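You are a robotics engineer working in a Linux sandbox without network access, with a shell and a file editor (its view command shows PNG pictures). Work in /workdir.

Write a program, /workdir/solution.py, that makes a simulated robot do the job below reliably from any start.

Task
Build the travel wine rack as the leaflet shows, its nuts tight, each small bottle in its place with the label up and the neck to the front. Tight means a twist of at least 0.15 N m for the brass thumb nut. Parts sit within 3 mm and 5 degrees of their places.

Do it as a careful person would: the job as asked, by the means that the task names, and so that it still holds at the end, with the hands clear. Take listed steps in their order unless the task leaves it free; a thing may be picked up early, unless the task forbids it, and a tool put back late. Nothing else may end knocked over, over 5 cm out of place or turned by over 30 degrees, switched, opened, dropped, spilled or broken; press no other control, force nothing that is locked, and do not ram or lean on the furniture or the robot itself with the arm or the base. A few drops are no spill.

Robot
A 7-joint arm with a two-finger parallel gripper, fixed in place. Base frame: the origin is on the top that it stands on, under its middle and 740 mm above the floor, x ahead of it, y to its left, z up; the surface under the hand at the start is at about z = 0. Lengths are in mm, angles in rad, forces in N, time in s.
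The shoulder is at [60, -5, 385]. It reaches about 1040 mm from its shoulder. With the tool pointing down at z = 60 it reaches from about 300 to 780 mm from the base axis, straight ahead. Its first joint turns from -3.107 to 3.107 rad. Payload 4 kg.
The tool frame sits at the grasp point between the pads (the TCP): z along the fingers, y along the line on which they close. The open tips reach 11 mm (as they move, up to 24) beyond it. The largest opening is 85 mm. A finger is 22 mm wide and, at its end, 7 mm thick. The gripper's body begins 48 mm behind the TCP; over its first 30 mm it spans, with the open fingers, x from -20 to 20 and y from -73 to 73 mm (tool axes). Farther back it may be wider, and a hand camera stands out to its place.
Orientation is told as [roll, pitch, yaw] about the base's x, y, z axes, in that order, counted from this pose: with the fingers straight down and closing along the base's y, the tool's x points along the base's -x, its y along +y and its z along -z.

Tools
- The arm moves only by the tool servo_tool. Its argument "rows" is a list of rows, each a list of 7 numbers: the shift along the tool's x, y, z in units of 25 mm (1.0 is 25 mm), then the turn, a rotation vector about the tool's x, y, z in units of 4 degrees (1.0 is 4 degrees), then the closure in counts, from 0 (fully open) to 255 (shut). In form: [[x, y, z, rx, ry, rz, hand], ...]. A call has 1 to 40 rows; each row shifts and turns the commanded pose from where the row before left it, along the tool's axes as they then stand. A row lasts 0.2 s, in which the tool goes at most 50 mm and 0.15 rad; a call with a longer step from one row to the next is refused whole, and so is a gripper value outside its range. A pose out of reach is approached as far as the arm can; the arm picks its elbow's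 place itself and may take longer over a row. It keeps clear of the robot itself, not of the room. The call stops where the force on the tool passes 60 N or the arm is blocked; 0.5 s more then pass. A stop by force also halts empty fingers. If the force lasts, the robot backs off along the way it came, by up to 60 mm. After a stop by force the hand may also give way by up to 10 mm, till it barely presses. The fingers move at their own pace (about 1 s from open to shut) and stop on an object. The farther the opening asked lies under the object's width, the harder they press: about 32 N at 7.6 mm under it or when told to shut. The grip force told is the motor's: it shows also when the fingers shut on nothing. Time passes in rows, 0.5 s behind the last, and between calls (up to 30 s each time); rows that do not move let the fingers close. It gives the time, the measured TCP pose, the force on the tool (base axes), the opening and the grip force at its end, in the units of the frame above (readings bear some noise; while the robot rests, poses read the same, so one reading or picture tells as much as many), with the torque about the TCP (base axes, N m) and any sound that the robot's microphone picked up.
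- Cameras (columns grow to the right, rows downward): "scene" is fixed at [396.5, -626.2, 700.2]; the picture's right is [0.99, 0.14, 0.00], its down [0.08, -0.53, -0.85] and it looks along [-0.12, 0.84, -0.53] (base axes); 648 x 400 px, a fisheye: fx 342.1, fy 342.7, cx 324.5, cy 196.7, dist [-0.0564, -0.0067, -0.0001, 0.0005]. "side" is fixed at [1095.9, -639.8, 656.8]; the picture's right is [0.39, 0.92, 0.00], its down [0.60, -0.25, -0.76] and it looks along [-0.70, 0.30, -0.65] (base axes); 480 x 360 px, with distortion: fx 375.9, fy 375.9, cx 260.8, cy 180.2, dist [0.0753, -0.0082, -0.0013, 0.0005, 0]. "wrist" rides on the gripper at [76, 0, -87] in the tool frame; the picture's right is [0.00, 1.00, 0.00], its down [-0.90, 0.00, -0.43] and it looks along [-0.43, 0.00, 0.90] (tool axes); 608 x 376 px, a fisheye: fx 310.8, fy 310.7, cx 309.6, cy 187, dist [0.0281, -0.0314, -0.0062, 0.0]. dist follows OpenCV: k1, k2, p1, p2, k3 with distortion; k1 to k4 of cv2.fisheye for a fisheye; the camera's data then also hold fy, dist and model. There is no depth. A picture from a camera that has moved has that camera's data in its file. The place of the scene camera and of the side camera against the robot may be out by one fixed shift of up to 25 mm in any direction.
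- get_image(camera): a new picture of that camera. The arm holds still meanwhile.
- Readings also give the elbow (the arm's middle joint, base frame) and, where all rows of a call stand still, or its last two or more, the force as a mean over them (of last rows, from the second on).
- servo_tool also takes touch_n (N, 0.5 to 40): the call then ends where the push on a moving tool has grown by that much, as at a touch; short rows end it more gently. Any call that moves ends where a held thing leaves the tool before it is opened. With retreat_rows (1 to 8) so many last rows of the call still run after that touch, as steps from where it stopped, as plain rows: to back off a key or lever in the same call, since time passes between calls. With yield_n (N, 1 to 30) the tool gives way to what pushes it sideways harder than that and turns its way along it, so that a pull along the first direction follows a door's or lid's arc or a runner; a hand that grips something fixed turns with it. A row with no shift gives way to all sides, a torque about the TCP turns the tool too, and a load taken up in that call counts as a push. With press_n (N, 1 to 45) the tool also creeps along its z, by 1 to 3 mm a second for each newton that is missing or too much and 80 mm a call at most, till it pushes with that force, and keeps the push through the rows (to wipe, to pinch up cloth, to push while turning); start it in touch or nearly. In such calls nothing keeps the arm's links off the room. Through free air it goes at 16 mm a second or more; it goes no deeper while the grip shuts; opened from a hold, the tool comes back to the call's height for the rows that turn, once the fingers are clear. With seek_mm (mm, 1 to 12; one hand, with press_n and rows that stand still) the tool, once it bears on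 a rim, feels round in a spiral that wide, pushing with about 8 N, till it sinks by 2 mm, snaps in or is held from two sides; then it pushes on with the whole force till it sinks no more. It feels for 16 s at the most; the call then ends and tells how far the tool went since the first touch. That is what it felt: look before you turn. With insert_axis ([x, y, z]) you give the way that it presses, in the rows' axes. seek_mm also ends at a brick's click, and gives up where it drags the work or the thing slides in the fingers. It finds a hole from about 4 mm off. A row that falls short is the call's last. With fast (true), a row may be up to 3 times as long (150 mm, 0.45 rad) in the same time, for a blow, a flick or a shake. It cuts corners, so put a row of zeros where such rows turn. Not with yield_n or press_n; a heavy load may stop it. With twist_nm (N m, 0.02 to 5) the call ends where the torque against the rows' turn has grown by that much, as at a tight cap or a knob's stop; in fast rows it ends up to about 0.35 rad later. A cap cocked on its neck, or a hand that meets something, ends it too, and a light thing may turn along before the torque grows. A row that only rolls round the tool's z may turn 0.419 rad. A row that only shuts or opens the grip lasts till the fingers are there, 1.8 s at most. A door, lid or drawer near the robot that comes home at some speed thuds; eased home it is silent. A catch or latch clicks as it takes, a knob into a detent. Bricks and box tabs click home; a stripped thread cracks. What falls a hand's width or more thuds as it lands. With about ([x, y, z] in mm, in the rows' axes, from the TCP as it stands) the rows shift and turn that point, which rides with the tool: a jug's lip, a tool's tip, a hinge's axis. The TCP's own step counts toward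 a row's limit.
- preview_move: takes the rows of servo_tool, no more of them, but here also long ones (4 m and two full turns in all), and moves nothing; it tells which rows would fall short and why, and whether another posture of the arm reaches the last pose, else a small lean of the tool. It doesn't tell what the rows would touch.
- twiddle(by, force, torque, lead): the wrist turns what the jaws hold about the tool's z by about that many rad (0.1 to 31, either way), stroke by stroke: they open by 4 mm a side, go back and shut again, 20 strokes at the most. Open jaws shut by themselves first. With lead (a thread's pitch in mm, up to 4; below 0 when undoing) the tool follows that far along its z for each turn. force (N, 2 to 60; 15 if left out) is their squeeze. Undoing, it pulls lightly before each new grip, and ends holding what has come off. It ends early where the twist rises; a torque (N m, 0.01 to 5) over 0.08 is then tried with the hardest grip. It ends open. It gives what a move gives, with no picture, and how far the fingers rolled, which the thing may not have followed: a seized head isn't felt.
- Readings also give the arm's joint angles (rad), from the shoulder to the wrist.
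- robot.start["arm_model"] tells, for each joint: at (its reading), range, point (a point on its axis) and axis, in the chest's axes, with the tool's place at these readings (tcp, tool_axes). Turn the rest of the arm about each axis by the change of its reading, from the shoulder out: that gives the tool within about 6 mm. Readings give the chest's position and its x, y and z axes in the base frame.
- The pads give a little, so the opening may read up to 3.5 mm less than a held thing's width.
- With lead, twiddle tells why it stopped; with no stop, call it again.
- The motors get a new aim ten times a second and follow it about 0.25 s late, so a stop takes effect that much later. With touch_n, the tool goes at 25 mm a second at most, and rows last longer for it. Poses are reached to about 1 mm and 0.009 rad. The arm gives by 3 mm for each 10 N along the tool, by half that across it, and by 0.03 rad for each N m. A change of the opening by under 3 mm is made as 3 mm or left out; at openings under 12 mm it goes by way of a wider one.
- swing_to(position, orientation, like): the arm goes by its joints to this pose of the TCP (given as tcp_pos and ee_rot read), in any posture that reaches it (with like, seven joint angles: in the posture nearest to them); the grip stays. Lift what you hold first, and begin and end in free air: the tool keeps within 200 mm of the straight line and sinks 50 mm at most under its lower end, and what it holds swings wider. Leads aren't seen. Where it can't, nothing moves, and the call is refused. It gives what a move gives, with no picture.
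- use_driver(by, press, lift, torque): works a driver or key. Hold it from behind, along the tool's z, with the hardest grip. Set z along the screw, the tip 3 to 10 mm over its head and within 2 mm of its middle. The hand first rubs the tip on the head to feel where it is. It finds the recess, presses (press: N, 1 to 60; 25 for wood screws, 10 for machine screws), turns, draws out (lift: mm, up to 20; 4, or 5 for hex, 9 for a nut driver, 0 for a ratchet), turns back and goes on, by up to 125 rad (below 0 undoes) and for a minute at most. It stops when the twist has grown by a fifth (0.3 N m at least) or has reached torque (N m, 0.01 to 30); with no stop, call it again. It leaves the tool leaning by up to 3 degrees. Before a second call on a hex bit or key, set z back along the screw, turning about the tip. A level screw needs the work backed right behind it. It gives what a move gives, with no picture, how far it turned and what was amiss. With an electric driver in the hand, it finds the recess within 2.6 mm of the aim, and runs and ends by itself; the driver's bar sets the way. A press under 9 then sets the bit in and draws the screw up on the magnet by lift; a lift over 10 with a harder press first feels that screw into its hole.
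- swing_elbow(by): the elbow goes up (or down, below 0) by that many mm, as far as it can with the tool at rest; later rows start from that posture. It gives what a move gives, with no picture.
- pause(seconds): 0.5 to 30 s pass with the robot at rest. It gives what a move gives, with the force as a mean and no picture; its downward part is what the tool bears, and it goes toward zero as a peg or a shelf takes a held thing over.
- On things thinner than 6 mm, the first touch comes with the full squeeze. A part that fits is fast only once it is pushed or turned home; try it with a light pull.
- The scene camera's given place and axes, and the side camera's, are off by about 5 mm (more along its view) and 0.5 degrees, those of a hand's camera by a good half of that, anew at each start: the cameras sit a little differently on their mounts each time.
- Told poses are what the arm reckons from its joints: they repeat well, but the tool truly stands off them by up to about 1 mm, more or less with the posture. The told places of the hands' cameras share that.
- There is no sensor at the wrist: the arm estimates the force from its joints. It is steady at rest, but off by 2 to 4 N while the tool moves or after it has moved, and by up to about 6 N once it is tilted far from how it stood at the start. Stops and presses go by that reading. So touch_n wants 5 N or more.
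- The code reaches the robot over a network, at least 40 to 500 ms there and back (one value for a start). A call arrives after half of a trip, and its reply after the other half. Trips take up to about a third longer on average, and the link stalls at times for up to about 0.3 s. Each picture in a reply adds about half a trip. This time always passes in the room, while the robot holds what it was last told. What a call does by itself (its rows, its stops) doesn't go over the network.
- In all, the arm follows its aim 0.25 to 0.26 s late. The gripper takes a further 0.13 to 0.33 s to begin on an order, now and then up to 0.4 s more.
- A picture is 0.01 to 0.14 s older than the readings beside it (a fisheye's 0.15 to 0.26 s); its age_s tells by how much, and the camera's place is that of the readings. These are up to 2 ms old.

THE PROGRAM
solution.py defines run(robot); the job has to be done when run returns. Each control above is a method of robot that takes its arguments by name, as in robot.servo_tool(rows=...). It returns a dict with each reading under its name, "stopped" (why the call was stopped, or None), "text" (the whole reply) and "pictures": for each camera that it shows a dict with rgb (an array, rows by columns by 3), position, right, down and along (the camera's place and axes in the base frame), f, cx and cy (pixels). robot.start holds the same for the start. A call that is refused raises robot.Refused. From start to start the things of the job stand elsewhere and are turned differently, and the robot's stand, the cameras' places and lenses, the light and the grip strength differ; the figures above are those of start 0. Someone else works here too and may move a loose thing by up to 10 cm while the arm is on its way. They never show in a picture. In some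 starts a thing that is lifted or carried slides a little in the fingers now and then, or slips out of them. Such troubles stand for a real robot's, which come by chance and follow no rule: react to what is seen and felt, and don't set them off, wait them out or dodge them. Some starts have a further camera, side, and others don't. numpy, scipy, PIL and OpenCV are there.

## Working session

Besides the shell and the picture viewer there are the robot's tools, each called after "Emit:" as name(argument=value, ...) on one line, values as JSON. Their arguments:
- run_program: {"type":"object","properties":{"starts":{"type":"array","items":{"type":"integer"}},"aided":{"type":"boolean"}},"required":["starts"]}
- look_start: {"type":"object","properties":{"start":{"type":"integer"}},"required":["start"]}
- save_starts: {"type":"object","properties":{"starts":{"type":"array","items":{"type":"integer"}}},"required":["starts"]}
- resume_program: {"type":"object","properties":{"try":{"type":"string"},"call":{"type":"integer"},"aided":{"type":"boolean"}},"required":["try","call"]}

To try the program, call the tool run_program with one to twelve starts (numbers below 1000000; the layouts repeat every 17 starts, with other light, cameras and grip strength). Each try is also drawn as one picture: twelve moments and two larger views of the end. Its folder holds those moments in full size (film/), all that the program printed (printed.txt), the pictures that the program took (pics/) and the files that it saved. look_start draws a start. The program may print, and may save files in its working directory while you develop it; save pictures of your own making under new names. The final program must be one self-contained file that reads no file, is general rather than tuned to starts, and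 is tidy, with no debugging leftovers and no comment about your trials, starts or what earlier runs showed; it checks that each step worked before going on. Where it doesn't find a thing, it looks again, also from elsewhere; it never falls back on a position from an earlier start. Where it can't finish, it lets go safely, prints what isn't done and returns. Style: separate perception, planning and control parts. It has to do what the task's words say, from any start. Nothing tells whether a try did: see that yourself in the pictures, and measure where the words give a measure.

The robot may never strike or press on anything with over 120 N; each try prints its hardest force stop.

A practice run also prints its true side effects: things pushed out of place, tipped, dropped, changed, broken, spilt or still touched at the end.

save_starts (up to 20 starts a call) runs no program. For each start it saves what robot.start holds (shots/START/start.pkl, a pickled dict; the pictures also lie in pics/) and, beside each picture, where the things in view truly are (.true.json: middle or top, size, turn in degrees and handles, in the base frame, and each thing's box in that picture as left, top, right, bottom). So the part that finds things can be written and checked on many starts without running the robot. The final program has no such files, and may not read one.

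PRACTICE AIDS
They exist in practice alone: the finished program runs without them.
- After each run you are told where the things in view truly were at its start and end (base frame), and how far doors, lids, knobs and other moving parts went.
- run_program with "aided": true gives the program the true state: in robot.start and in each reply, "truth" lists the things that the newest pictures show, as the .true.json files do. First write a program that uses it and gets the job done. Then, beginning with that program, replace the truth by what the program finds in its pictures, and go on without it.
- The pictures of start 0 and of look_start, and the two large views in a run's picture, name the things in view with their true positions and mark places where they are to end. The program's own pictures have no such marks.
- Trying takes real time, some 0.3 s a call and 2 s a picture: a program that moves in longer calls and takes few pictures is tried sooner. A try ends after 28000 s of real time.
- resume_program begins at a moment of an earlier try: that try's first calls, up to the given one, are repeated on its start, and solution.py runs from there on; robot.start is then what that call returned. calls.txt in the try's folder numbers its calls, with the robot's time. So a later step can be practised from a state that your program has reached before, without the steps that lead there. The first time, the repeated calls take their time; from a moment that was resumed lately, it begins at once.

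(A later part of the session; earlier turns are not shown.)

```bash
cd /workdir; cat src/a_head.py src/b_cam.py src/c_shapes.py
```

```text
"""Builds the travel wine rack: rails, bottles, spacers, rails, nuts, bottles.

The file has five parts: what is known of the parts and the hand, perception,
planning, control, and the job itself.  Lengths are in mm, angles in rad.
"""
from contextlib import suppress
from functools import lru_cache
from heapq import heappop, heappush
from itertools import combinations, groupby, product, takewhile

import cv2
import numpy as np
from scipy import ndimage
from scipy.spatial import ConvexHull
from scipy.spatial.transform import Rotation

# =============================================================================
# Knowledge: the kit, the leaflet and the hand
# =============================================================================
# The rack's frame: origin on the table under the slab's middle, x to the right
# and y to the back as seen from the front, which bears the brass strip.
SLAB = np.array([270.0, 150.0, 16.0])
ROD_X, ROD_Y, ROD_R, ROD_TOP = 118.0, 40.0, 3.0, 136.0
STRIP_HALF = 65.0

# A rail's frame: origin under its middle, x along it.
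RAIL = np.array([260.0, 16.0, 30.0])
HOLE_R = 3.3
CRADLE_PITCH, CRADLE_R, CRADLE_DEPTH = 68.0, 25.0, 12.0

# Spacers and nuts have their origin under their middle.
SPACER_R, SPACER_H, BORE_R = 7.3, 52.0, 3.7
NUT_R, NUT_H, NUT_WALL = 10.5, 22.0, 12.0
THREAD_PITCH = 1.0

# A bottle's frame: origin in its middle, x to the neck, z through the label.
BOTTLE_R, BOTTLE_HALF, CAP_R = 24.5, 95.0, 12.6
LABEL_X, LABEL_ARC = (-65.0, 10.0), 1.17
SHOULDER_X, CAP_X = 24.0, 55.0
BOTTLE_BALANCE = -20.0

# The leaflet: the heights of the tiers, and the bottles from left to right.
LOWER_Z = SLAB[2]
SPACER_Z = LOWER_Z + RAIL[2]
UPPER_Z = SPACER_Z + SPACER_H
NUT_Z = UPPER_Z + RAIL[2]
LOWER_ROW, UPPER_ROW = ("red", "white", "blue"), ("yellow", "green", "purple")
BOTTLE_Y, BOTTLE_OVER_RAIL = -37.0, RAIL[2] - CRADLE_DEPTH + BOTTLE_R

# In the trays, the spacers stand on pegs.
TRAY_Z, RIM_Z = 5.0, 12.0
PEG_R, PEG_H = 3.0, 14.0

TOOL_DOWN = np.diag([-1.0, 1.0, -1.0])
UP = np.array([0.0, 0.0, 1.0])


class Trouble(Exception):
    """A step that could not be done."""


class Mishap(Trouble):
    """Something went wrong that another try may put right."""


def turn(vector):
    return Rotation.from_rotvec(vector).as_matrix()


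def unit(vector):
    return vector / np.linalg.norm(vector)


def wrap(angle, period=2 * np.pi):
    return (angle + period / 2) % period - period / 2


class Pose:
    """A rigid placement.  Called on points, it carries them to the outer frame."""

    def __init__(self, p=(0, 0, 0), R=np.eye(3)):
        self.p, self.R = np.array(p, float), np.array(R, float)

    @staticmethod
    def flat(x, y, z, yaw=0.0):
        return Pose([x, y, z], turn([0, 0, yaw]))

    def __call__(self, points):
        return np.asarray(points, float) @ self.R.T + self.p

    def __matmul__(self, other):
        return Pose(self(other.p), self.R @ other.R)

    @property
    def inverse(self):
        return Pose(-self.R.T @ self.p, self.R.T)

    @property
    def yaw(self):
        return np.arctan2(self.R[1, 0], self.R[0, 0])

    def shifted(self, by):
        return Pose(self.p + by, self.R)

    def nudged(self, step):
        """This pose, shifted and turned along its own axes."""
        return self @ Pose(step[:3], turn(step[3:6]))

    def step_to(self, other):
        rel = self.inverse @ other
        return np.concatenate([rel.p, Rotation.from_matrix(rel.R).as_rotvec()])


def box(xs, ys, zs):
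    return np.array([[x, y, z] for x in xs for y in ys for z in zs], float)


def spokes(first, last, count):
    angles = np.linspace(first, last, count)
    return np.column_stack([np.cos(angles), np.sin(angles), np.zeros(count)])


def turned(*rings):
    """The corners of a body of revolution round z, from (radius, z) pairs."""
    return np.vstack([radius * spokes(0, 2 * np.pi, 17)[1:] + z * UP for radius, z in rings])


class Solid:
    """A convex body, given by its corners."""

    def __init__(self, corners):
        self.corners = corners
        faces = np.unique(ConvexHull(corners).equations.round(5), axis=0)
        self.normals, self.levels = faces[:, :3], faces[:, 3]

    def distance(self, points):
        return (self.normals @ points.T + self.levels[:, None]).max(0)

    def skin(self, spacing):
        """Points all over its surface."""
        grid = box(*(np.linspace(low, high, int((high - low) / spacing) + 2)
                     for low, high in zip(self.corners.min(0), self.corners.max(0))))
        heights = grid @ self.normals.T + self.levels
        onto = grid - heights.max(1)[:, None] * self.normals[heights.argmax(1)]
        return onto[np.abs(heights.max(1)) < spacing / 2]

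    def crosses(self, start, ends, margin):
        """Which of the lines from start to these ends come within the margin."""
        rate = (ends - start) @ self.normals.T + 1e-9
        share = (margin - self.normals @ start - self.levels) / rate
        return np.where(rate < 0, share, 0).max(1) < np.where(rate > 0, share, 1).min(1)


def tip_reach(opening):
    """How far the fingertips reach beyond the TCP at this opening."""
    return np.sqrt(57.3 ** 2 - (opening / 2 - 5.6) ** 2) - 32.9


def finger_hulls(opening):
    """The fingers and their knuckles as convex point sets in the tool frame."""
    half, tip = opening / 2, tip_reach(opening)
    hulls = []
    for side in (-1, 1):
        hulls.append(np.vstack([box((-11, 11), (side * half, side * (half + 7.5)), (tip, tip - 38)),
                                box((-8, 8), (side * (half + 13.7),), (tip - 9, tip - 38))]))
        hulls.append(np.vstack([box((-14, 14), (side * half, side * (half + 14)), (tip - 38,)),
                                box((-12, 12), (side * (half + 31),), (tip - 46,)),
                                box((-20, 20), (side * 8, side * 66), (-80,))]))
    return hulls


def body_hulls():
    """The gripper's body and wrist, the camera, and the two boxes beside it."""
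    return [turned((36, -70), (46, -100), (46, -280)), box((62, 98), (-14, 14), (-80, -135)),
            box((30, 80), (-48, 48), (-135, -190)), box((-65, -35), (-20, 20), (-95, -145))]


@lru_cache(None)
def hand_solids(opening):
    """The room that the hand takes up on the last of its way in, in the tool frame."""
    return [Solid(np.vstack([hull, hull - 30 * UP])) for hull in finger_hulls(opening) + body_hulls()]

# =============================================================================
# Perception: pictures
# =============================================================================
def told_camera(picture):
    u, _, vt = np.linalg.svd(np.array([picture[k] for k in ("right", "down", "along")], float).T)
    return Pose(picture["position"], u @ vt)


class View:
    """One picture of the wrist camera, with the tool's pose when it was taken
    and the camera's mount, which is its pose in the tool frame."""

    def __init__(self, picture, tool, opening, mount):
        self.rgb = np.ascontiguousarray(picture["rgb"][..., :3])
        self.focal = np.array([picture["f"], picture.get("fy", picture["f"])], float)
        self.centre = np.array([picture["cx"], picture["cy"]], float)
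        self.dist = np.array(picture.get("dist", [0, 0, 0, 0]), float)
        self.tool, self.opening = tool, opening
        self.remount(mount)
        r, g, b = np.moveaxis(self.rgb.astype(np.float32), 2, 0)
        self.channels = np.dstack([(r + 2 * g + b) / 4, r - g, (r + g) / 2 - b])
        self.free = self._lens_mask() & ~self.covered([tool(h) for h in finger_hulls(opening)], 4)

    def remount(self, mount):
        self.mount, self.camera = mount, self.tool @ mount

    def _stretch(self, angle):
        return 1 + sum(k * angle ** (2 * i + 2) for i, k in enumerate(self.dist))

    def project(self, points):
        q = (np.asarray(points, float) - self.camera.p) @ self.camera.R
        radius = np.maximum(np.hypot(q[..., 0], q[..., 1]), 1e-9)
        angle = np.minimum(np.arctan2(radius, q[..., 2]), 1.3)
        return self.centre + self.focal * q[..., :2] * (angle * self._stretch(angle) / radius)[..., None]

    def rays(self, pixels):
        q = (np.asarray(pixels, float) - self.centre) / self.focal
        radius = np.maximum(np.hypot(q[..., 0], q[..., 1]), 1e-9)
        angle = radius
        for _ in range(8):
            angle = radius / self._stretch(angle)
        local = np.concatenate([q * (np.sin(angle) / radius)[..., None], np.cos(angle)[..., None]], -1)
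        return local @ self.camera.R.T

    def on_level(self, pixels, z):
        rays = self.rays(pixels)
        return self.camera.p + rays * ((z - self.camera.p[2]) / rays[..., 2])[..., None]

    def _lens_mask(self):
        rows, cols = np.indices(self.rgb.shape[:2])
        mask = np.hypot(cols - self.centre[0], rows - self.centre[1]) < 0.98 * self.focal[0]
        mask[:3] = mask[-3:] = False
        mask[:, :3] = mask[:, -3:] = False
        return mask

    def covered(self, hulls, margin=2):
        """The pixels behind which these convex point sets stand."""
        mask = np.zeros(self.rgb.shape[:2], np.uint8)
        for hull in hulls:
            pixels = self.project(hull).astype(np.float32)
            cv2.fillConvexPoly(mask, np.round(cv2.convexHull(pixels)).astype(np.int32), 1)
        return cv2.dilate(mask, np.ones((2 * margin + 1,) * 2, np.uint8)) > 0

    def sample(self, image, pixels):
        flat = pixels.reshape(-1, pixels.shape[-2], 2).astype(np.float32)
        values = cv2.remap(image, flat[..., 0], flat[..., 1], cv2.INTER_LINEAR, borderMode=cv2.BORDER_REPLICATE)
        return values.reshape(pixels.shape[:-1] + image.shape[2:])

    @staticmethod
    def inside(mask, pixels):
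        col, row = np.moveaxis(np.round(pixels).astype(int), -1, 0)
        within = (col >= 0) & (col < mask.shape[1]) & (row >= 0) & (row < mask.shape[0])
        return within & mask[np.clip(row, 0, mask.shape[0] - 1), np.clip(col, 0, mask.shape[1] - 1)]


# =============================================================================
# Perception: the outlines that the parts show to an eye, in their own frames
# =============================================================================
ROD_FEET = box((-ROD_X, ROD_X), (-ROD_Y, ROD_Y), (0,))
HOLES = box((-ROD_X, ROD_X), (0,), (0,))
LYING = Pose(R=[[0, 0, 1], [0, -1, 0], [1, 0, 0]])


class Edge:
    """A curve of a part.  `out` points away from the part, where it is a border."""

    def __init__(self, points, out=None, weight=1.0, tag=""):
        self.points, self.weight, self.tag = np.asarray(points, float), weight, tag
        self.out = np.zeros_like(self.points) + (0 if out is None else out)


def line(a, b, spacing=2.0):
    count = max(3, int(np.linalg.norm(np.subtract(b, a)) / spacing))
    return np.linspace(a, b, count)


def grazing(eye, radius):
    """The bearing of an eye from the z axis, and half the arc it sees of a cylinder."""
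    return np.arctan2(eye[1], eye[0]), np.arccos(min(1.0, radius / max(np.hypot(eye[0], eye[1]), 1e-6)))


def flanks(eye, radius, low, high, spacing=1.5, **how):
    """The two side lines of a cylinder round the z axis."""
    bearing, half = grazing(eye, radius)
    if half < 0.5:
        return []
    return [Edge(line(low * UP, high * UP, spacing) + radius * out, out, **how)
            for out in spokes(bearing - half, bearing + half, 2)]


def rim(radius, z, first=0.0, last=2 * np.pi, border=1.0, spacing=1.2, **how):
    out = spokes(first, last, max(5, int(radius * (last - first) / spacing)))
    return Edge(radius * out + z * UP, border * out, **how)


def near_rim(eye, radius, z, share=0.85, **how):
    bearing, half = grazing(eye, radius)
    return [rim(radius, z, bearing - share * half, bearing + share * half, **how)] if half > 0.5 else []


def placed(edges, pose):
    return [Edge(pose(e.points), e.out @ pose.R.T, e.weight, e.tag) for e in edges]


def rod_edges(eye, low=SLAB[2] + 3, spacing=2.0):
    bearing, _ = grazing(eye, ROD_R)
    tip = rim(ROD_R - 0.3, ROD_TOP - 0.3, bearing + 1.8, bearing + 2 * np.pi - 1.8, spacing=0.8, tag="tip")
    return flanks(eye, ROD_R, low, ROD_TOP - 1, spacing, tag="rod") + [tip]


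def stub_edges(eye):
    """What stands out of an upper rail of a rod."""
    return rod_edges(eye, NUT_Z + 0.5, 0.8) + near_rim(eye, HOLE_R, NUT_Z, spacing=0.8, tag="hole")


def base_edges(eye):
    x, y, z = SLAB * [0.5, 0.5, 1]
    edges = []
    for s in (-1, 1):
        edges.append(Edge(line([4 - x, s * y, z], [x - 4, s * y, z], 3), [0, s, 0], tag="slab"))
        edges.append(Edge(line([s * x, 4 - y, z], [s * x, y - 4, z], 3), [s, 0, 0], tag="slab"))
    for foot in ROD_FEET:
        edges += placed(rod_edges(eye - foot), Pose(foot))
    return edges


def rail_top(x):
    """The height of a rail's top along it."""
    across = np.abs(x - CRADLE_PITCH * np.clip(np.round(x / CRADLE_PITCH), -1, 1))
    hollow = np.sqrt(np.maximum(CRADLE_R ** 2 - across ** 2, 0)) - CRADLE_R + CRADLE_DEPTH
    return RAIL[2] - np.maximum(hollow, 0)


def rail_edges(eye):
    x, y, z = RAIL * [0.5, 0.5, 1]
    xs = np.linspace(2 - x, x - 2, 130)
    lip = np.sqrt(CRADLE_R ** 2 - (CRADLE_R - CRADLE_DEPTH) ** 2)
    top_seen = eye[2] - z > 0.25 * abs(eye[1])
    edges = []
    for s in (-1, 1):
        top = np.column_stack([xs, np.full(len(xs), s * y), rail_top(xs)])
        if s * eye[1] > y + 0.05 * eye[2]:
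            edges.append(Edge(top, weight=0.5, tag="ridge") if top_seen else Edge(top, UP, tag="ridge"))
            edges.append(Edge(line([2 - x, s * y, 0], [x - 2, s * y, 0]), -UP, 0.5, "foot"))
            if not top_seen:
                edges += [Edge(line([end, s * y, 2], [end, s * y, z - 2], 1), [end, 0, 0], tag="end") for end in (-x, x)]
        elif top_seen:
            edges.append(Edge(top, [0, s, 0], tag="top"))
        if top_seen:
            if s * eye[0] < x:
                edges.append(Edge(line([s * x, 1.5 - y, z], [s * x, y - 1.5, z], 1.5), [s, 0, 0], tag="end"))
            edges += placed([rim(HOLE_R, z, border=0, weight=1.5, tag="hole")], Pose([s * ROD_X, 0, 0]))
            for middle in (-CRADLE_PITCH, 0, CRADLE_PITCH):
                at = middle + s * lip
                edges.append(Edge(line([at, 1.5 - y, z], [at, y - 1.5, z], 1.5), tag="lip"))
    return edges


def tube_end(eye, radius, bore, z, facing):
    """An end of a tube round the z axis, which faces up (1) or down (-1)."""
    bearing, half = grazing(eye, radius)
    if facing * (eye[2] - z) < 0.2 * np.hypot(eye[0], eye[1]):
        return [Edge(edge.points, facing * UP, 0.8, "foot") for edge in near_rim(eye, radius, z)]
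    return [rim(radius, z, bearing + half, bearing + 2 * np.pi - half, tag="top"),
            rim(bore, z, border=0, weight=0.4, tag="bore")]


def spacer_edges(eye):
    return (flanks(eye, SPACER_R, 1.5, SPACER_H - 1.5, tag="flank")
            + tube_end(eye, SPACER_R, BORE_R, 0.2, -1) + tube_end(eye, SPACER_R, BORE_R, SPACER_H - 0.2, 1))


def nut_edges(eye):
    edges = flanks(eye, NUT_R, 1.5, NUT_WALL - 1, 1.2, tag="flank") + tube_end(eye, NUT_R, HOLE_R, 0.3, -1)
    radii = np.array([NUT_R, NUT_R, NUT_H - NUT_WALL])
    sight = (eye - NUT_WALL * UP) / radii
    distance = np.linalg.norm(sight)
    side = unit(np.cross(sight, UP + 1e-6))
    over = np.cross(side, sight / distance)
    arc = spokes(-0.05, np.pi + 0.05, 28)
    out = arc[:, :1] * side + arc[:, 1:2] * over
    dome = sight / distance ** 2 + out * np.sqrt(1 - distance ** -2)
    return edges + [Edge(dome * radii + NUT_WALL * UP, out, tag="dome")]


def bottle_edges(eye):
    """Worked out with the bottle stood on its foot, its label towards x."""
    eye = LYING.inverse(eye)
    bearing, half = grazing(eye, BOTTLE_R)
    edges = flanks(eye, BOTTLE_R, 4 - BOTTLE_HALF, SHOULDER_X, 3, weight=0.5, tag="body")
    edges += flanks(eye, CAP_R, CAP_X + 2, BOTTLE_HALF - 2, 2, tag="cap")
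    edges += near_rim(eye, CAP_R, CAP_X, 0.7, border=0, tag="collar")
    edges += near_rim(eye, CAP_R, BOTTLE_HALF, 0.7, border=0, tag="crown")
    edges += near_rim(eye, BOTTLE_R - 0.5, -BOTTLE_HALF, 0.7, border=0, weight=0.4, spacing=2, tag="heel")
    first, last = max(0.08 - LABEL_ARC, bearing - 0.85 * half), min(LABEL_ARC - 0.08, bearing + 0.85 * half)
    if last > first + 0.2:
        edges += [rim(BOTTLE_R, at, first, last, 0, 1.5, tag="label%d" % i) for i, at in enumerate(LABEL_X)]
    for side in (-LABEL_ARC, LABEL_ARC):
        if abs(wrap(side - bearing)) < 0.8 * half:
            seam = line((LABEL_X[0] + 2) * UP, (LABEL_X[1] - 2) * UP, 3)
            edges.append(Edge(seam + BOTTLE_R * spokes(side, side, 1), tag="seam"))
    return placed(edges, LYING)


def rail_hulls():
    x, y, z = RAIL * [0.5, 0.5, 1]
    hulls = [box((-x, x), (-y, y), (0, z - CRADLE_DEPTH))]
    for low, high in ((-x, -89), (-47, -21), (21, 47), (89, x)):
        hulls.append(np.vstack([box((low, high), (-y, y), (z,)),
                                box((max(low - 13, -x), min(high + 13, x)), (-y, y), (z - CRADLE_DEPTH,))]))
    return hulls


class Kind:
    """A kind of part: its outline, its bulk, the height of its origin over what it
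    rests on, and the angle by which it turns as its ends shift by a millimetre."""

    def __init__(self, name, outline, hulls, rest=0.0, round_=False):
        self.name, self.outline, self.rest = name, outline, rest
        self.upright, self.inside = self, Pose()
        self.solids = [Solid(hull) for hull in hulls]
        self.corners = np.vstack(hulls)
        self.swing = 0.0 if round_ else 1 / self.corners[:, 0].max()
        self.cores = np.array([hull.mean(0) for hull in hulls])
        self.skin = np.vstack([solid.skin(5.0) for solid in self.solids])
        self.bounds = Solid(box(*zip(self.corners.min(0), self.corners.max(0))))

    def toppled(self, turning, rest):
        """The same thing on its side, with the origin in its middle and x along it."""
        inside = Pose(R=turning) @ Pose(-self.bounds.corners.mean(0))
        kind = Kind("fallen " + self.name, lambda eye: placed(self.outline(inside.inverse(eye)), inside),
                    [inside(solid.corners) for solid in self.solids], rest)
        kind.upright, kind.inside = self, inside
        return kind


BASE = Kind("base", base_edges, [box((-SLAB[0] / 2, SLAB[0] / 2), (-SLAB[1] / 2, SLAB[1] / 2), (0, SLAB[2]))]
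            + [turned((ROD_R, SLAB[2]), (ROD_R, ROD_TOP)) + foot for foot in ROD_FEET])
RAILS = Kind("rail", rail_edges, rail_hulls())
SPACERS = Kind("spacer", spacer_edges, [turned((SPACER_R, 0), (SPACER_R, SPACER_H))], round_=True)
NUTS = Kind("nut", nut_edges, [turned((NUT_R, 0), (NUT_R, NUT_WALL + 2), (4, NUT_H))], round_=True)
BOTTLES = Kind("bottle", bottle_edges,
               [LYING(turned((BOTTLE_R, -BOTTLE_HALF), (BOTTLE_R, SHOULDER_X), (21, 37), (CAP_R, 48))),
                LYING(turned((CAP_R, 48), (CAP_R, BOTTLE_HALF)))], BOTTLE_R)
PEGS = Kind("peg", None, [turned((PEG_R, 0), (PEG_R, PEG_H))], round_=True)
ROUND = (SPACERS, NUTS)
FALLEN = {RAILS: RAILS.toppled(turn([-np.pi / 2, 0, 0]), RAIL[1] / 2),
          SPACERS: SPACERS.toppled(LYING.R, SPACER_R), NUTS: NUTS.toppled(LYING.R, NUT_R)}


class Part:
    """One thing on the bench."""

    def __init__(self, kind, pose, colour=None, views=()):
        self.kind, self.pose, self.colour, self.views = kind, pose, colour, views
        self.fitted, self.slack = False, kind is NUTS

    def __str__(self):
        return " ".join(filter(None, (self.colour, self.kind.name)))

    @property
    def fallen(self):
        return self.kind is not self.kind.upright

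    def overlaps(self, other):
        return min(a.clearance(b.pose(b.kind.cores)) for a, b in ((self, other), (other, self))) < 3

    def clearance(self, points, enough=15.0):
        """How near these points come to the part, up to `enough`."""
        local = self.pose.inverse(points)
        local = local[self.kind.bounds.distance(local) < enough]
        return min(solid.distance(local).min(initial=enough) for solid in self.kind.solids)

    def hides(self, eye, points):
        """Which of these points the part hides from an eye."""
        sight = points - eye
        ends = self.pose.inverse(points - 4 * sight / np.linalg.norm(sight, axis=1, keepdims=True))
        eye = self.pose.inverse(eye)
        hidden = self.kind.bounds.crosses(eye, ends, 1.0)
        if hidden.any():
            hidden[hidden] = np.any([solid.crosses(eye, ends[hidden], 1.0) for solid in self.kind.solids], 0)
        return hidden
```

```bash
cd /workdir; cat src/d_fit.py src/f_find.py
```

```text
# =============================================================================
# Perception: fitting an outline to pictures
# =============================================================================
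PROFILE_STEP = 0.5


class Probes:
    """Edge strength across a part's predicted outline in one picture."""

    def __init__(self, view, edges, pose, reach, in_the_way):
        self.offsets = np.arange(-reach, reach + 0.01, PROFILE_STEP)
        across = np.arange(-reach - 0.5, reach + 0.51, PROFILE_STEP)
        parts = []
        every = pose(np.vstack([edge.points for edge in edges]))
        hidden = sum((other.hides(view.camera.p, every) for other in in_the_way), np.zeros(len(every))) > 0
        for edge, unseen in zip(edges, np.split(hidden, np.cumsum([len(edge.points) for edge in edges]))):
            world = pose(edge.points)
            pixels = view.project(world)
            along = np.gradient(pixels, axis=0)
            length = np.maximum(np.linalg.norm(along, axis=1), 1e-6)
            normal = along[:, ::-1] * [1, -1] / length[:, None]
            seen = ~unseen & view.inside(view.free, pixels + 2 * normal) & view.inside(view.free, pixels - 2 * normal)
            if seen.sum() < 3:
                continue
            profile = view.sample(view.channels, pixels[:, None] + across[:, None] * normal[:, None])
            slope = ndimage.uniform_filter1d(profile[:, 2:] - profile[:, :-2], 3, axis=0, mode="nearest")
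            outward = np.sign(((view.project(world + 0.1 * edge.out @ pose.R.T) - pixels) * normal).sum(1))
            weight = edge.weight * np.minimum(length / 2, 1)
            columns = (edge.points, pixels, normal, outward, weight, np.linalg.norm(slope, axis=2),
                       np.full(len(pixels), edge.tag))
            parts.append([column[seen] for column in columns])
        self.count = sum(len(part[0]) for part in parts)
        if not self.count:
            return
        (self.points, self.pixels, self.normal, self.outward, self.weight, self.strength,
         self.tags) = (np.concatenate(column) for column in zip(*parts))
        sizes = np.array([1e-2] * 3 + [1e-4] * 3)
        self.slopes = np.column_stack([
            ((view.project(pose.nudged(step)(self.points)) - self.pixels) * self.normal).sum(1) / size
            for step, size in zip(np.diag(sizes), sizes)] + [self.outward])
        seen = view.camera.inverse @ pose
        shifts = self.slopes[:, :3] @ seen.R.T
        turns = self.slopes[:, 3:6] @ seen.R.T + np.cross(seen.p, shifts)
        self.slopes = np.hstack([self.slopes, -shifts, -turns])

    def support(self, steps):
        """How well the picture bears out the outline after each of these steps."""
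        index = np.round((steps @ self.slopes[:, :6].T - self.offsets[0]) / PROFILE_STEP).astype(int)
        level = self.strength / (self.strength + 8.0)
        level = np.pad(level - level.mean(1, keepdims=True), ((0, 0), (1, 1)))
        return level[np.arange(self.count), np.clip(index + 1, 0, level.shape[1] - 1)] @ self.weight

    def peaks(self, spread):
        """The offset and the strength of the likeliest edge on each probe."""
        s = self.strength
        is_peak = (s[:, 1:-1] >= s[:, :-2]) & (s[:, 1:-1] > s[:, 2:])
        merit = is_peak * s[:, 1:-1] * np.exp(-0.5 * (self.offsets[1:-1] / spread) ** 2)
        best, rows = merit.argmax(1) + 1, np.arange(self.count)
        a, b, c = s[rows, best - 1], s[rows, best], s[rows, best + 1]
        fine = np.clip(0.5 * (a - c) / np.minimum(a - 2 * b + c, -1e-6), -0.5, 0.5)
        return self.offsets[best] + PROFILE_STEP * fine, b * (merit.max(1) > 0)


class Fit:
    """A pose, the share of the outline that was found there, and in how many views."""

    def __init__(self, pose, quality=0.0, views=0, doubt=np.full(6, np.inf), shares=None):
        self.pose, self.quality, self.views, self.doubt, self.shares = pose, quality, views, doubt, shares or {}


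def fit_outline(shape, views, pose, slack, search=None, in_the_way=lambda view: (), mount_slack=np.zeros(6)):
    """Fits a part's pose to the edges in some pictures.

    shape(eye) gives its outline, `slack` how far each of its six coordinates is
    trusted, `search` how far to try each of them first, and in_the_way(view) the
    parts that may hide it.  The outline may look a little too wide or too narrow
    all round.  With `mount_slack`, the camera's mount is fitted too, and the views
    take the new one.
    """
    def probe(at, reach):
        found = [Probes(view, shape(at.inverse(view.camera.p)), at, reach, in_the_way(view)) for view in views]
        return [probes for probes in found if probes.count]

    if search is not None:
        pose = search_outline(probe, pose, np.asarray(search, float))
    prior, prior_mount, bloom = pose, views[0].mount, 0.0
    firmness = 1 / np.maximum(np.hstack([slack, 0.5, mount_slack]), 1e-6) ** 2
    for spread in (9.0, 7.0, 5.0, 3.0) * bool(np.any(mount_slack)) + (2.0, 1.5, 1.2, 1.0, 1.0):
        probes = probe(pose, max(4.0, 2 * spread))
        if not probes:
            return Fit(pose)
        offset, strength = np.concatenate([p.peaks(spread + 0.5) for p in probes], axis=1)
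        slopes = np.concatenate([p.slopes for p in probes])
        weight = np.concatenate([p.weight for p in probes])
        home = np.hstack([pose.step_to(prior), 0, views[0].mount.step_to(prior_mount)])
        step = bloom * np.eye(13)[6]
        for _ in range(4):
            miss = offset - slopes @ step
            trust = weight * strength ** 2 / (strength ** 2 + 36) / (1 + (2 * miss / spread) ** 2) ** 2
            normal = (slopes.T * trust) @ slopes + np.diag(firmness)
            step = np.linalg.solve(normal, (slopes.T * trust) @ offset + firmness * home)
        pose, bloom = pose.nudged(step), step[6]
        if np.any(mount_slack):
            for view in views:
                view.remount(view.mount.nudged(step[7:]))
    found = (np.abs(miss) < 0.9) & (strength > 3)
    tags = np.concatenate([p.tags for p in probes])
    shares = {tag: found[tags == tag].mean() for tag in set(tags)}
    return Fit(pose, found @ weight / max(weight.sum(), 15), len(probes), np.sqrt(np.diag(np.linalg.inv(normal)))[:6], shares)


def search_outline(probe, pose, search):
    """The best of a grid of poses round a guess, coarsely and then finely."""
    for _ in range(2):
        probes = probe(pose, 1.0)
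        if not probes:
            break
        rates = np.percentile(np.abs(np.concatenate([p.slopes[:, :6] for p in probes])), 90, axis=0)
        spans = search * rates
        grain = max(1.0, (np.prod(2 * spans[spans > 0.5] + 1) / 4000) ** (1 / max(1, (spans > 0.5).sum())))
        counts = np.round(spans / grain).astype(int)
        axes = [np.linspace(-s, s, 2 * n + 1) if n else [0.0] for s, n in zip(search, counts)]
        steps = np.stack(np.meshgrid(*axes), -1).reshape(-1, 6)
        support = 0
        for p in probe(pose, np.ceil(min(45, np.linalg.norm(spans) + 3))):
            p.strength = ndimage.maximum_filter1d(p.strength, 2 * int(grain - 0.01) + 1, axis=1)
            support = support + p.support(steps)
        pose = pose.nudged(steps[np.argmax(support)])
        search = np.minimum(search, (grain + 1.5) / np.maximum(rates, 1e-6))
    return pose


# =============================================================================
# Perception: finding parts
# =============================================================================
# A colour's tint is (log red/green, log green/blue).
TINTS = {"red": (0.65, -0.10), "blue": (-0.26, -0.45), "green": (-0.48, 0.24),
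         "yellow": (0.05, 0.40), "purple": (0.30, -0.50), "brass": (0.11, 0.38), "walnut": (0.21, 0.10)}


def likeness(view, colour):
    """How much each pixel has of a colour, from 0 to about 1."""
    red, green, blue = np.moveaxis(np.log(view.rgb + np.float32(12)), 2, 0)
    tint, light = red - green + 1j * (green - blue), (red + green + blue) / 3
    if colour == "walnut":
        return 0.5 * (5.3 - np.maximum(light, 4.7)) - np.abs(tint - complex(*TINTS[colour])).astype(np.float32)
    if colour == "white":
        return np.clip((light - 4.9) / 0.5 - np.abs(tint) / 0.2, 0, 1)
    tint = tint / complex(*TINTS[colour])
    return np.clip(1.6 * (tint.real - 1.5 * np.abs(tint.imag)), 0, 1).astype(np.float32)


class Ground:
    """A square grid on the bench, on which several pictures are laid together."""

    def __init__(self, views, centre, half, grain):
        self.views, self.grain, self.rim = views, grain, int(170 / grain)
        steps = grain * np.arange(-int(half / grain) - self.rim, int(half / grain) + self.rim + 1)
        self.xy = np.dstack(np.meshgrid(centre[0] + steps, centre[1] + steps))
        self.size = len(steps) - 2 * self.rim
        self.level, self.layouts = None, []

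    def _layout(self, view, z):
        points = np.dstack([self.xy, np.full(self.xy.shape[:2], z)])
        pixels, sight = view.project(points), view.camera.p - points
        seen = ndimage.minimum_filter(view.inside(view.free, pixels), 3)
        weight = seen * np.maximum(sight[..., 2] / np.linalg.norm(sight, axis=2) - 0.35, 0) ** 2
        return pixels.astype(np.float32), weight.astype(np.float32)

    def mean(self, z, layer):
        """The mean of layer(view, pixels) over the pictures that see a cell of this level."""
        if z != self.level:
            self.level, self.layouts = z, [self._layout(view, z) for view in self.views]
        total, weights = 0.0, 1e-6
        for view, (pixels, weight) in zip(self.views, self.layouts):
            total, weights = total + layer(view, pixels) * weight, weights + weight
        return total / weights

    def colour(self, z, colour, blur):
        field = self.mean(z, lambda view, pixels: view.sample(likeness(view, colour), pixels))
        return ndimage.gaussian_filter(field.astype(np.float32), blur / self.grain)

    def edges(self, z):
        """Edges on this level as complex numbers, with twice the angle of their normal."""
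        def oriented(view, pixels):
            flat = cv2.GaussianBlur(view.sample(view.channels, pixels), (0, 0), 0.7)
            slope = (np.gradient(flat, axis=1) + 1j * np.gradient(flat, axis=0)) ** 2
            return slope.sum(2) / (np.abs(slope).sum(2) + 6.0 ** 2)
        field = self.mean(z, oriented).astype(np.complex64)
        return ndimage.gaussian_filter(field, 0.8) - ndimage.gaussian_filter(field, 5.0)

    def at(self, field, yaw, xs, ys):
        """For a part turned like this on each cell, the field at some of its points."""
        cells = np.round(Pose.flat(0, 0, 0, yaw)(box(xs, ys, (0,))) / self.grain).astype(int) + self.rim
        stack = np.stack([field[row:row + self.size, col:col + self.size] for col, row, _ in cells])
        return stack.reshape(len(xs), len(ys), self.size, self.size)

    def best(self, score, yaws, count):
        """The poses at which score(yaw) peaks, the best first."""
        top, turn_at = np.full((self.size,) * 2, -np.inf), np.zeros((self.size,) * 2)
        for yaw in yaws:
            value = score(yaw)
            turn_at[value > top] = yaw
            top = np.maximum(top, value)
        cells = np.argwhere((top >= ndimage.maximum_filter(top, int(24 / self.grain) | 1)) & (top > 0.05))
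        cells = sorted(map(tuple, cells), key=lambda cell: -top[cell])[:count]
        return [(top[cell], Pose.flat(*self.xy[self.rim + cell[0], self.rim + cell[1]], 0, turn_at[cell])) for cell in cells]

    def slabs(self, count):
        field, (x, y) = self.edges(SLAB[2]), SLAB[:2] / 2

        def score(yaw):
            long = self.at(field, yaw, np.linspace(10 - x, x - 10, 9), (-y, y)).mean((0, 1))
            short = self.at(field, yaw, (-x, x), np.linspace(10 - y, y - 10, 5)).mean((0, 1))
            return ((short - long) * np.exp(-2j * yaw)).real / 2
        return self.best(score, np.arange(0, np.pi, 0.03), count)

    def rails(self, count):
        field = self.colour(TRAY_Z + 17, "walnut", 2)

        def score(yaw):
            bar = self.at(field, yaw, np.linspace(-124, 124, 9), (-26, -19, -4, 4, 19, 26))
            middle = bar[:, 2:4].min(1)
            sides = middle - np.maximum(bar[:, :2].min(1), bar[:, 4:].min(1))
            ends = middle[[0, -1]] - self.at(field, yaw, (-142, 142), (0,))[:, 0]
            return np.tanh(np.vstack([sides, ends]) / 0.15).mean(0)
        return self.best(score, np.arange(0, np.pi, 0.035), count)

    def hole_pairs(self, count):
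        """The poses of rails that would account for two small dark spots."""
        def dark(view, pixels):
            light = np.log(view.channels[..., 0] + 12)
            filled = cv2.morphologyEx(light, cv2.MORPH_CLOSE, np.ones((9, 9), np.uint8))
            return view.sample(cv2.GaussianBlur(filled - light, (0, 0), 1), pixels)
        field = self.mean(TRAY_Z + RAIL[2] - 1, dark)
        ring = np.round(6.5 * spokes(0, 2 * np.pi, 13)[1:, :2] / self.grain).astype(int)
        field = field - np.max([np.roll(field, shift, (0, 1)) for shift in ring], 0)
        peaks = (field >= ndimage.maximum_filter(field, 5)) & (field > 0.08)
        pairs = [(min(first, second), Pose.flat(*(a + b) / 2, 0, np.arctan2(*(b - a)[::-1])))
                 for (first, a), (second, b) in combinations(zip(field[peaks], self.xy[peaks]), 2)
                 if abs(np.linalg.norm(b - a) - 2 * ROD_X) < 6]
        return [pose for _, pose in sorted(pairs, key=lambda pair: -pair[0])[:count]]

    def bottles(self, colour, count):
        field = self.colour(TRAY_Z + BOTTLE_R + 10, colour, 3)

        def score(yaw):
            cap = self.at(field, yaw, (62, 88), (0,)).mean((0, 1))
            label = self.at(field, yaw, (-58, -28, 3), (-15, 15)).mean((0, 1))
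            glass = self.at(field, yaw, (-76, 20, 32), (-12, 12)).mean((0, 1))
            return (cap + label + 2 * np.minimum(cap, label)) / 4 - glass
        return self.best(score, np.arange(0, 2 * np.pi, 0.07), count)

    def brass(self, heights, count):
        field = sum(self.colour(TRAY_Z + z, "brass", 3) for z in heights) / len(heights)
        ring = np.mean([self.at(field, yaw, (-20, 20), (0,)).mean((0, 1)) for yaw in np.arange(4) * np.pi / 4], 0)
        return self.best(lambda yaw: self.at(field, yaw, (0,), (0,))[0, 0] - ring, [0.0], count)

    def standing(self, kind, colour):
        """Poses at which a part of this kind may rest the right way up."""
        if kind is BOTTLES:
            guesses = self.bottles(colour, 2)
        elif kind is RAILS:
            guesses = self.rails(6) + [(1, pose) for pose in self.hole_pairs(8)]
        else:
            guesses = self.brass((11,) if kind is NUTS else (11, 42), 14)
        return [pose.shifted((TRAY_Z - 1.5 + kind.rest) * UP) for score, pose in guesses if score > 0.35]

    def fallen(self, kind):
        """Poses at which a part of this kind may lie on its side, or lean on something."""
        if kind is NUTS:
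            return [pose @ Pose.flat(0, 0, 0, yaw) @ tilted(degrees, 17) for score, pose in self.brass((11,), 6) if score > 0.6
                    for yaw in np.arange(8) * np.pi / 4 for degrees in (-30, 0, 30, 60)]
        colour, within, around, stances = FALLS[kind]
        level = lru_cache(None)(lambda z: self.colour(z, colour, 2))
        yaws = np.arange(0, 2 * np.pi, 4 / np.abs(within).max())

        def mean(points, yaw):
            return sum(self.at(level(6 * round(z / 6)), yaw, (x,), (y,))[0, 0] for x, y, z in points) / len(points)
        return [pose @ stance for stance in stances
                for _, pose in self.best(lambda yaw: mean(stance(within), yaw) - mean(stance(around), yaw), yaws, 6)]


def tilted(degrees, z, about=1):
    return Pose(z * UP, turn(-np.radians(degrees) * np.eye(3)[about]))


def levelled(pose):
    """This pose, rolled about its x axis till its y axis is level."""
    along = pose.R[:, 0]
    side = unit(np.cross(UP, along))
    return Pose(pose.p, np.column_stack([along, side, np.cross(along, side)]))


# For long parts that have fallen: their colour, points in them, points round them, and how they may lie.
FALLS = {SPACERS: ("brass", box(np.linspace(-21, 21, 5), (-3, 3), (0,)),
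                   np.vstack([box((-18, 0, 18), (-14, 14), (0,)), box((-34, 34), (-3, 3), (0,))]),
                   [tilted(0, 10), tilted(15, 17), tilted(35, 26), tilted(60, 34)]),
         RAILS: ("walnut", np.vstack([box((-120, -102, -34, 34, 102, 120), (-9, 9), (6,)), box((-68, 0, 68), (-9,), (6,))]),
                 np.vstack([box((-110, -34, 34, 110), (-26,), (0,)), box((-68, 0, 68), (9, 13), (6,)),
                            box((-140, 140), (0,), (0,))]),
                 [tilted(0, 13, 0), tilted(-25, 22, 0), tilted(-50, 24, 0)])}


def strip_evidence(view, base):
    """How plainly the long side that faces this view shows both ends of the strip."""
    side = np.sign(base.inverse(view.camera.p)[1])
    xs = np.outer((-1, 1), STRIP_HALF + np.array([-9, -7, -5, -3, 3, 5, 7, 9])).ravel()
    pixels = view.project(base(box(xs, (side * SLAB[1] / 2,), np.arange(0, SLAB[2]))))
    if not view.inside(view.free, pixels).all():
        return np.nan
    face = view.sample(np.log(view.rgb + np.float32(12)), pixels).reshape(2, 2, 4, -1).mean(2)
    steps = face[:, 0] - face[:, 1]
    return np.sqrt(max(np.mean(steps[0] * steps[1]), 0.0))
```

```bash
cd /workdir; cat src/g_scene.py src/m_plan.py
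```

```text
# =============================================================================
# Perception: what is where
# =============================================================================
MOUNT_SLACK = np.array([4.0, 4.0, 6.0, 0.008, 0.008, 0.008])
HOLD_SLACK = {RAILS: [0.3, 0.6, 1.0, 0.003, 0.02, 0.006], BOTTLES: [2.0, 0.5, 1.0, 0.0, 0.02, 0.006],
              SPACERS: [0.0, 0.5, 2.0, 0.004, 0.01, 0.0], NUTS: [0.0, 0.5, 2.0, 0.0, 0.0, 0.0],
              FALLEN[RAILS]: [2.0, 1.0, 1.0, 0.1, 0.02, 0.02], FALLEN[SPACERS]: [2.0, 1.0, 1.0, 0.0, 0.05, 0.05],
              FALLEN[NUTS]: [1.0, 1.0, 1.0, 0.0, 0.05, 0.1]}
FALL_SEARCH = {RAILS: [8, 5, 4, 0.15, 0, 0.03], SPACERS: [5, 4, 5, 0, 0.2, 0.12], NUTS: [5, 5, 3, 0, 0.2, 0.3]}
LIKELY, IN_SIGHT, FAINT = 0.62, 0.5, 0.35
SURE = {BASE: 0.75, RAILS: 0.8, BOTTLES: 0.62, SPACERS: 0.72, NUTS: 0.72,
        FALLEN[RAILS]: 0.66, FALLEN[SPACERS]: 0.66, FALLEN[NUTS]: 0.74}
FALL_DOUBT = 0.06
STANDING = (BOTTLES, RAILS, SPACERS, NUTS)
KIT = [(BOTTLES, colour) for colour in LOWER_ROW + UPPER_ROW] + 4 * [(RAILS, None), (SPACERS, None), (NUTS, None)]


class Scene:
    """What the robot believes to be on the bench and in its hand.  The beds are where
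    bottles lay at first, the lanes where rails did, the snags where a grasp failed."""

    def __init__(self):
        self.base, self.parts, self.bench = None, [], None
        self.beds, self.lanes, self.pegs, self.snags = [], [], [], []
        self.held, self.hold = None, None

    def others(self, *but):
        return [part for part in self.parts + [self.base] if part is not None and part not in but]

    def loose(self, kind):
        return [part for part in self.parts if part.kind is kind and not part.fitted]

    def missing(self):
        wanted = list(KIT)
        for part in self.parts:
            wanted.remove((part.kind.upright, part.colour))
        return wanted

    def carried(self, view):
        """The held part, where it was when this picture was taken."""
        return [Part(self.held.kind, view.tool @ self.hold)] if self.held else []

    def fit(self, part, views, slack, search=None):
        still = self.others(part, self.held)
        return fit_outline(part.kind.outline, views, part.pose, slack, search, lambda view: still + self.carried(view))

    def fit_hold(self, view, search):
        """Fits the held part in the tool frame.  A rail tilts about its middle, where the pads are."""
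        kind, others = self.held.kind, self.others(self.held)
        pivot = Pose(RAIL[2] / 2 * UP * (kind is RAILS))
        fit = fit_outline(lambda eye: placed(kind.outline(pivot(eye)), pivot.inverse), [view],
                          view.tool @ self.hold @ pivot, HOLD_SLACK[kind], search, lambda view: others)
        return Fit(view.tool.inverse @ fit.pose @ pivot.inverse, fit.quality)

    def move_base(self, pose):
        shift = pose @ self.base.pose.inverse
        for part in self.parts:
            if part.fitted:
                part.pose = shift @ part.pose
        self.base.pose = pose

    def calibrate(self, views, pose):
        """Fits the base and the camera's mount together to views from all sides."""
        fit = fit_outline(base_edges, views, pose, [8, 8, 0.3, 0.001, 0.001, 0.05], mount_slack=MOUNT_SLACK)
        if fit.quality > SURE[BASE]:
            self.base = Part(BASE, fit.pose)
        return fit.quality > SURE[BASE]

    def find_base(self, views, centre):
        mount = views[0].mount
        for _, pose in Ground(views, centre, 600, 4.0).slabs(3):
            if self.calibrate(views, pose):
                return True
            for view in views:
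                view.remount(mount)
        return False

    def find_base_again(self, views):
        before, fits = self.base.pose, []
        guesses = [Pose.flat(*pose.p[:2], before.p[2], before.yaw + wrap(pose.yaw - before.yaw, np.pi))
                   for _, pose in Ground(views, before.p, 130, 2.5).slabs(5)]
        for guess in [before] + [pose for pose in guesses if abs(wrap(pose.yaw - before.yaw)) < 1.0]:
            if not any(fit.quality > SURE[BASE] for fit in fits):
                self.move_base(guess)
                fits.append(self.fit(self.base, views, [3, 3, 0, 0, 0, 0.02], [10, 10, 0, 0, 0, 0.05]))
        best = max(fits, key=lambda fit: fit.quality)
        self.move_base(best.pose if best.quality > LIKELY else before)
        return best.quality > LIKELY

    def shows_base(self, view, within=2.5, least=IN_SIGHT):
        """Whether the base is still in its place.  One view can't tell that place as well as a look round does."""
        fit = self.fit(self.base, [view], [3, 3, 0, 0, 0, 0], [4, 4, 0, 0, 0, 0])
        return fit.quality > least and np.linalg.norm(fit.pose.p - self.base.pose.p) < within

    def rod_offset(self, view, place):
        """How far the stub of the rod at a place is seen from where the base has it."""
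        foot = self.base.pose @ Pose([place.p[0], place.p[1], 0])
        fit = fit_outline(stub_edges, [view], foot, [3, 3, 0, 0, 0, 0], [4, 4, 0, 0, 0, 0], self.carried)
        return foot.inverse(fit.pose.p) * (fit.quality > IN_SIGHT)

    def inspect(self, parts, views):
        """Checks fitted parts.  Those that sit awry count as loose, those not seen as missing."""
        for part in parts:
            slack = [3, 3, 1.5, 0.1 * (part.kind is BOTTLES), 0.003, 0.02 * (part.kind not in ROUND)]
            fit = self.fit(part, views, slack, [4, 4, 0, 0, 0, 0])
            error = np.abs(part.pose.step_to(fit.pose))
            if fit.quality < IN_SIGHT:
                self.parts.remove(part)
            elif part.kind is BOTTLES and (np.hypot(*error[:2]) > 2.3 or error[3:].max() > np.radians(4.5)):
                part.pose, part.fitted = Pose([*fit.pose.p[:2], part.pose.p[2]], fit.pose.R), False

    def find_on_rods(self, part, place, views):
        """The pose of a part that is seen at its place, or hanging on the rods above it."""
        rail, fits = part.kind is RAILS, []
        search = np.array([0, 3, 6, 0, 0.14, 0.025] if rail else [0, 0, 7, 0, 0, 0])
        for height in np.arange(0, ROD_TOP + 8 - place.p[2], 10) if rail else (0,):
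            part.pose = self.base.pose @ place.shifted(height * UP)
            fits.append(self.fit(part, views, search + [2, 1, 0, 0.05 * rail, 0, 0], search))
        best = max(fits, key=lambda fit: fit.quality)
        return best.pose if best.quality > LIKELY else None

    def find_parts(self, views, centre, half, kinds):
        """Adds those of the missing parts of these kinds that the views show round a place."""
        ground = Ground(views, centre, half, max(2.0, half / 160))
        for kind, colour in dict.fromkeys(self.missing()):
            guesses = [Part(kind, pose, colour, views) for pose in ground.standing(kind, colour)] if kind in kinds else []
            if FALLEN.get(kind) in kinds:
                guesses += [Part(FALLEN[kind], pose, colour, views) for pose in ground.fallen(kind)]
            rated = [(self._try_guess(part), part) for part in guesses if not self._crowded(part)]
            for quality, part in sorted(rated, key=lambda pair: -pair[0]):
                if quality > SURE[part.kind] and (kind, colour) in self.missing() and not self._crowded(part):
                    self.parts.append(part)

    def _crowded(self, part):
        return any(part.overlaps(other) for other in self.others(self.held))

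    def _try_guess(self, part):
        """Fits a part that may be there to its views, and tells how well that went."""
        kind = part.kind
        if part.fallen:
            search = np.array(FALL_SEARCH[kind.upright])
            fit = self.fit(part, part.views, 1.5 * search + [0, 0, 0, 0, 0.02, 0.05], search)
            part.pose = levelled(fit.pose) if kind.upright in ROUND else fit.pose
            toppled = (part.pose @ kind.inside).R[2, 2] < 0.96 and part.pose(kind.corners)[:, 2].min() > -3
            return (fit.quality - FALL_DOUBT) * (fit.views > 1 and toppled)
        search = [6, 6, 0, 0, 0, 0] if kind in ROUND else [10, 6, 0, 0, 0, 0.08 if kind is BOTTLES else 0.04]
        fit = self.fit(part, part.views, [6, 6, 3, 1e-4, 1e-4, 0 if kind in ROUND else 0.06], search)
        part.pose = fit.pose
        part.pose.p[2] = kind.rest + (TRAY_Z if fit.pose.p[2] - kind.rest > TRAY_Z / 2 else 0.0)
        return fit.quality * (fit.views > 1 or kind not in ROUND)


def clutter(part):
    """Gives a function that rates a tool pose by the edges, such as a tray's rim,
    that lie where its fingertips would come down beside a nut."""
    tips = box(np.arange(-12, 13, 3), np.outer((-1, 1), NUT_R + np.arange(6, 19, 2)).ravel(), (0,))
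    yaws = np.arange(12) * np.pi / 12
    found = [[1e-4] for _ in yaws]
    for view in part.views if part.kind is NUTS else ():
        slope = np.hypot(*np.gradient(np.log(view.channels[..., 0] + 12)))
        for yaw, values in zip(yaws, found):
            points = Pose.flat(*(part.pose.p + 4 * UP), yaw)(tips)
            pixels = view.project(points)
            values.extend(view.sample(slope, pixels)[view.inside(view.free, pixels) & ~part.hides(view.camera.p, points)])
    levels = np.array([np.sqrt(np.mean(np.square(values))) for values in found])
    return lambda tool: 0.5 * np.interp(lean_and_yaw(tool)[1], yaws, levels / levels.min() - 1, period=np.pi)

# =============================================================================
# Planning: poses of the hand, reach and paths
# =============================================================================
SHOULDER = np.array([60.0, 0.0, 385.0])
WRIST_BACK = 309.5
UPPER_ARM, FOREARM = 420.8, 314.4
ARM_LONGEST, ARM_SHORTEST = 722.0, 253.0
CAMERA_AT = np.array([76.0, 0.0, -87.0])


def hand(point, yaw, pitch=0.0, roll=0.0):
    """The tool pointing down, then tipped.  Its camera looks along the yaw."""
    return Pose(point, Rotation.from_euler("yxz", [pitch, roll, yaw]).as_matrix() @ TOOL_DOWN)


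def azimuth(point):
    return np.arctan2(point[1] - SHOULDER[1], point[0] - SHOULDER[0])


def lean_and_yaw(tool):
    """Splits a tool's orientation into a yaw and the lean that follows it."""
    axis = np.cross(UP, -tool.R[:, 2])
    size = np.linalg.norm(axis)
    lean = axis * np.arcsin(min(size, 1.0)) / max(size, 1e-9)
    return lean, Pose(R=turn(-lean) @ tool.R @ TOOL_DOWN).yaw


def wrist_roll(tool):
    """About what the last joint reads at this pose, with the elbow upright."""
    return wrap(lean_and_yaw(tool)[1] - azimuth(tool([0, 0, -WRIST_BACK])) - np.pi)


def stretch(tool):
    return np.linalg.norm(tool([0, 0, -WRIST_BACK]) - SHOULDER)


def wrist_bend(tool):
    """How far the tool points under the line of the forearm, with the elbow upright."""
    wrist, length = tool([0, 0, -WRIST_BACK]), stretch(tool)
    corner = np.arccos(np.clip((length ** 2 + FOREARM ** 2 - UPPER_ARM ** 2) / (2 * length * FOREARM), -1, 1))
    rise = np.arcsin((wrist - SHOULDER)[2] / length) - corner
    outward, _, upward = tool.R[:, 2] @ turn([0, 0, azimuth(wrist)])
    return wrap(rise - np.arctan2(upward, outward))


def slant(tool):
    return np.arccos(np.clip(-tool.R[2, 2], -1, 1))


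def elbow_swerve(elbow, tool):
    """How far the elbow stands beside the upright plane through shoulder and wrist."""
    bearing = azimuth(tool([0, 0, -WRIST_BACK]))
    return abs((elbow - SHOULDER) @ [-np.sin(bearing), np.cos(bearing), 0])


def path(start, goal, roll_now, step):
    """Poses from start to goal, swung round the arm's column and never through
    the end stop of the last joint."""
    (lean0, yaw0), (lean1, yaw1) = lean_and_yaw(start), lean_and_yaw(goal)
    sweep = wrap(azimuth(goal.p) - azimuth(start.p))
    spin = wrap(yaw1 - yaw0)
    if abs(spin) + abs(sweep) > 0.3:
        spin += 2 * np.pi * np.round((wrist_roll(goal) - roll_now + sweep - spin) / (2 * np.pi))
    ends = [pose.p - SHOULDER for pose in (start, goal)]
    radii = [np.hypot(end[0], end[1]) for end in ends]
    length = np.linalg.norm([radii[1] - radii[0], sweep * max(radii), ends[1][2] - ends[0][2]])
    count = int(max(length / step, np.hypot(spin, np.linalg.norm(lean1 - lean0)) / 0.135)) + 1
    poses = []
    for share in np.arange(1, count + 1) / count:
        point = start.p + share * (goal.p - start.p)
        if abs(sweep) > 0.25:
            bearing = azimuth(start.p) + share * sweep
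            point[:2] = SHOULDER[:2] + np.interp(share, (0, 1), radii) * np.array([np.cos(bearing), np.sin(bearing)])
        poses.append(Pose(point, turn(lean0 + share * (lean1 - lean0)) @ turn([0, 0, yaw0 + share * spin]) @ TOOL_DOWN))
    return poses
```

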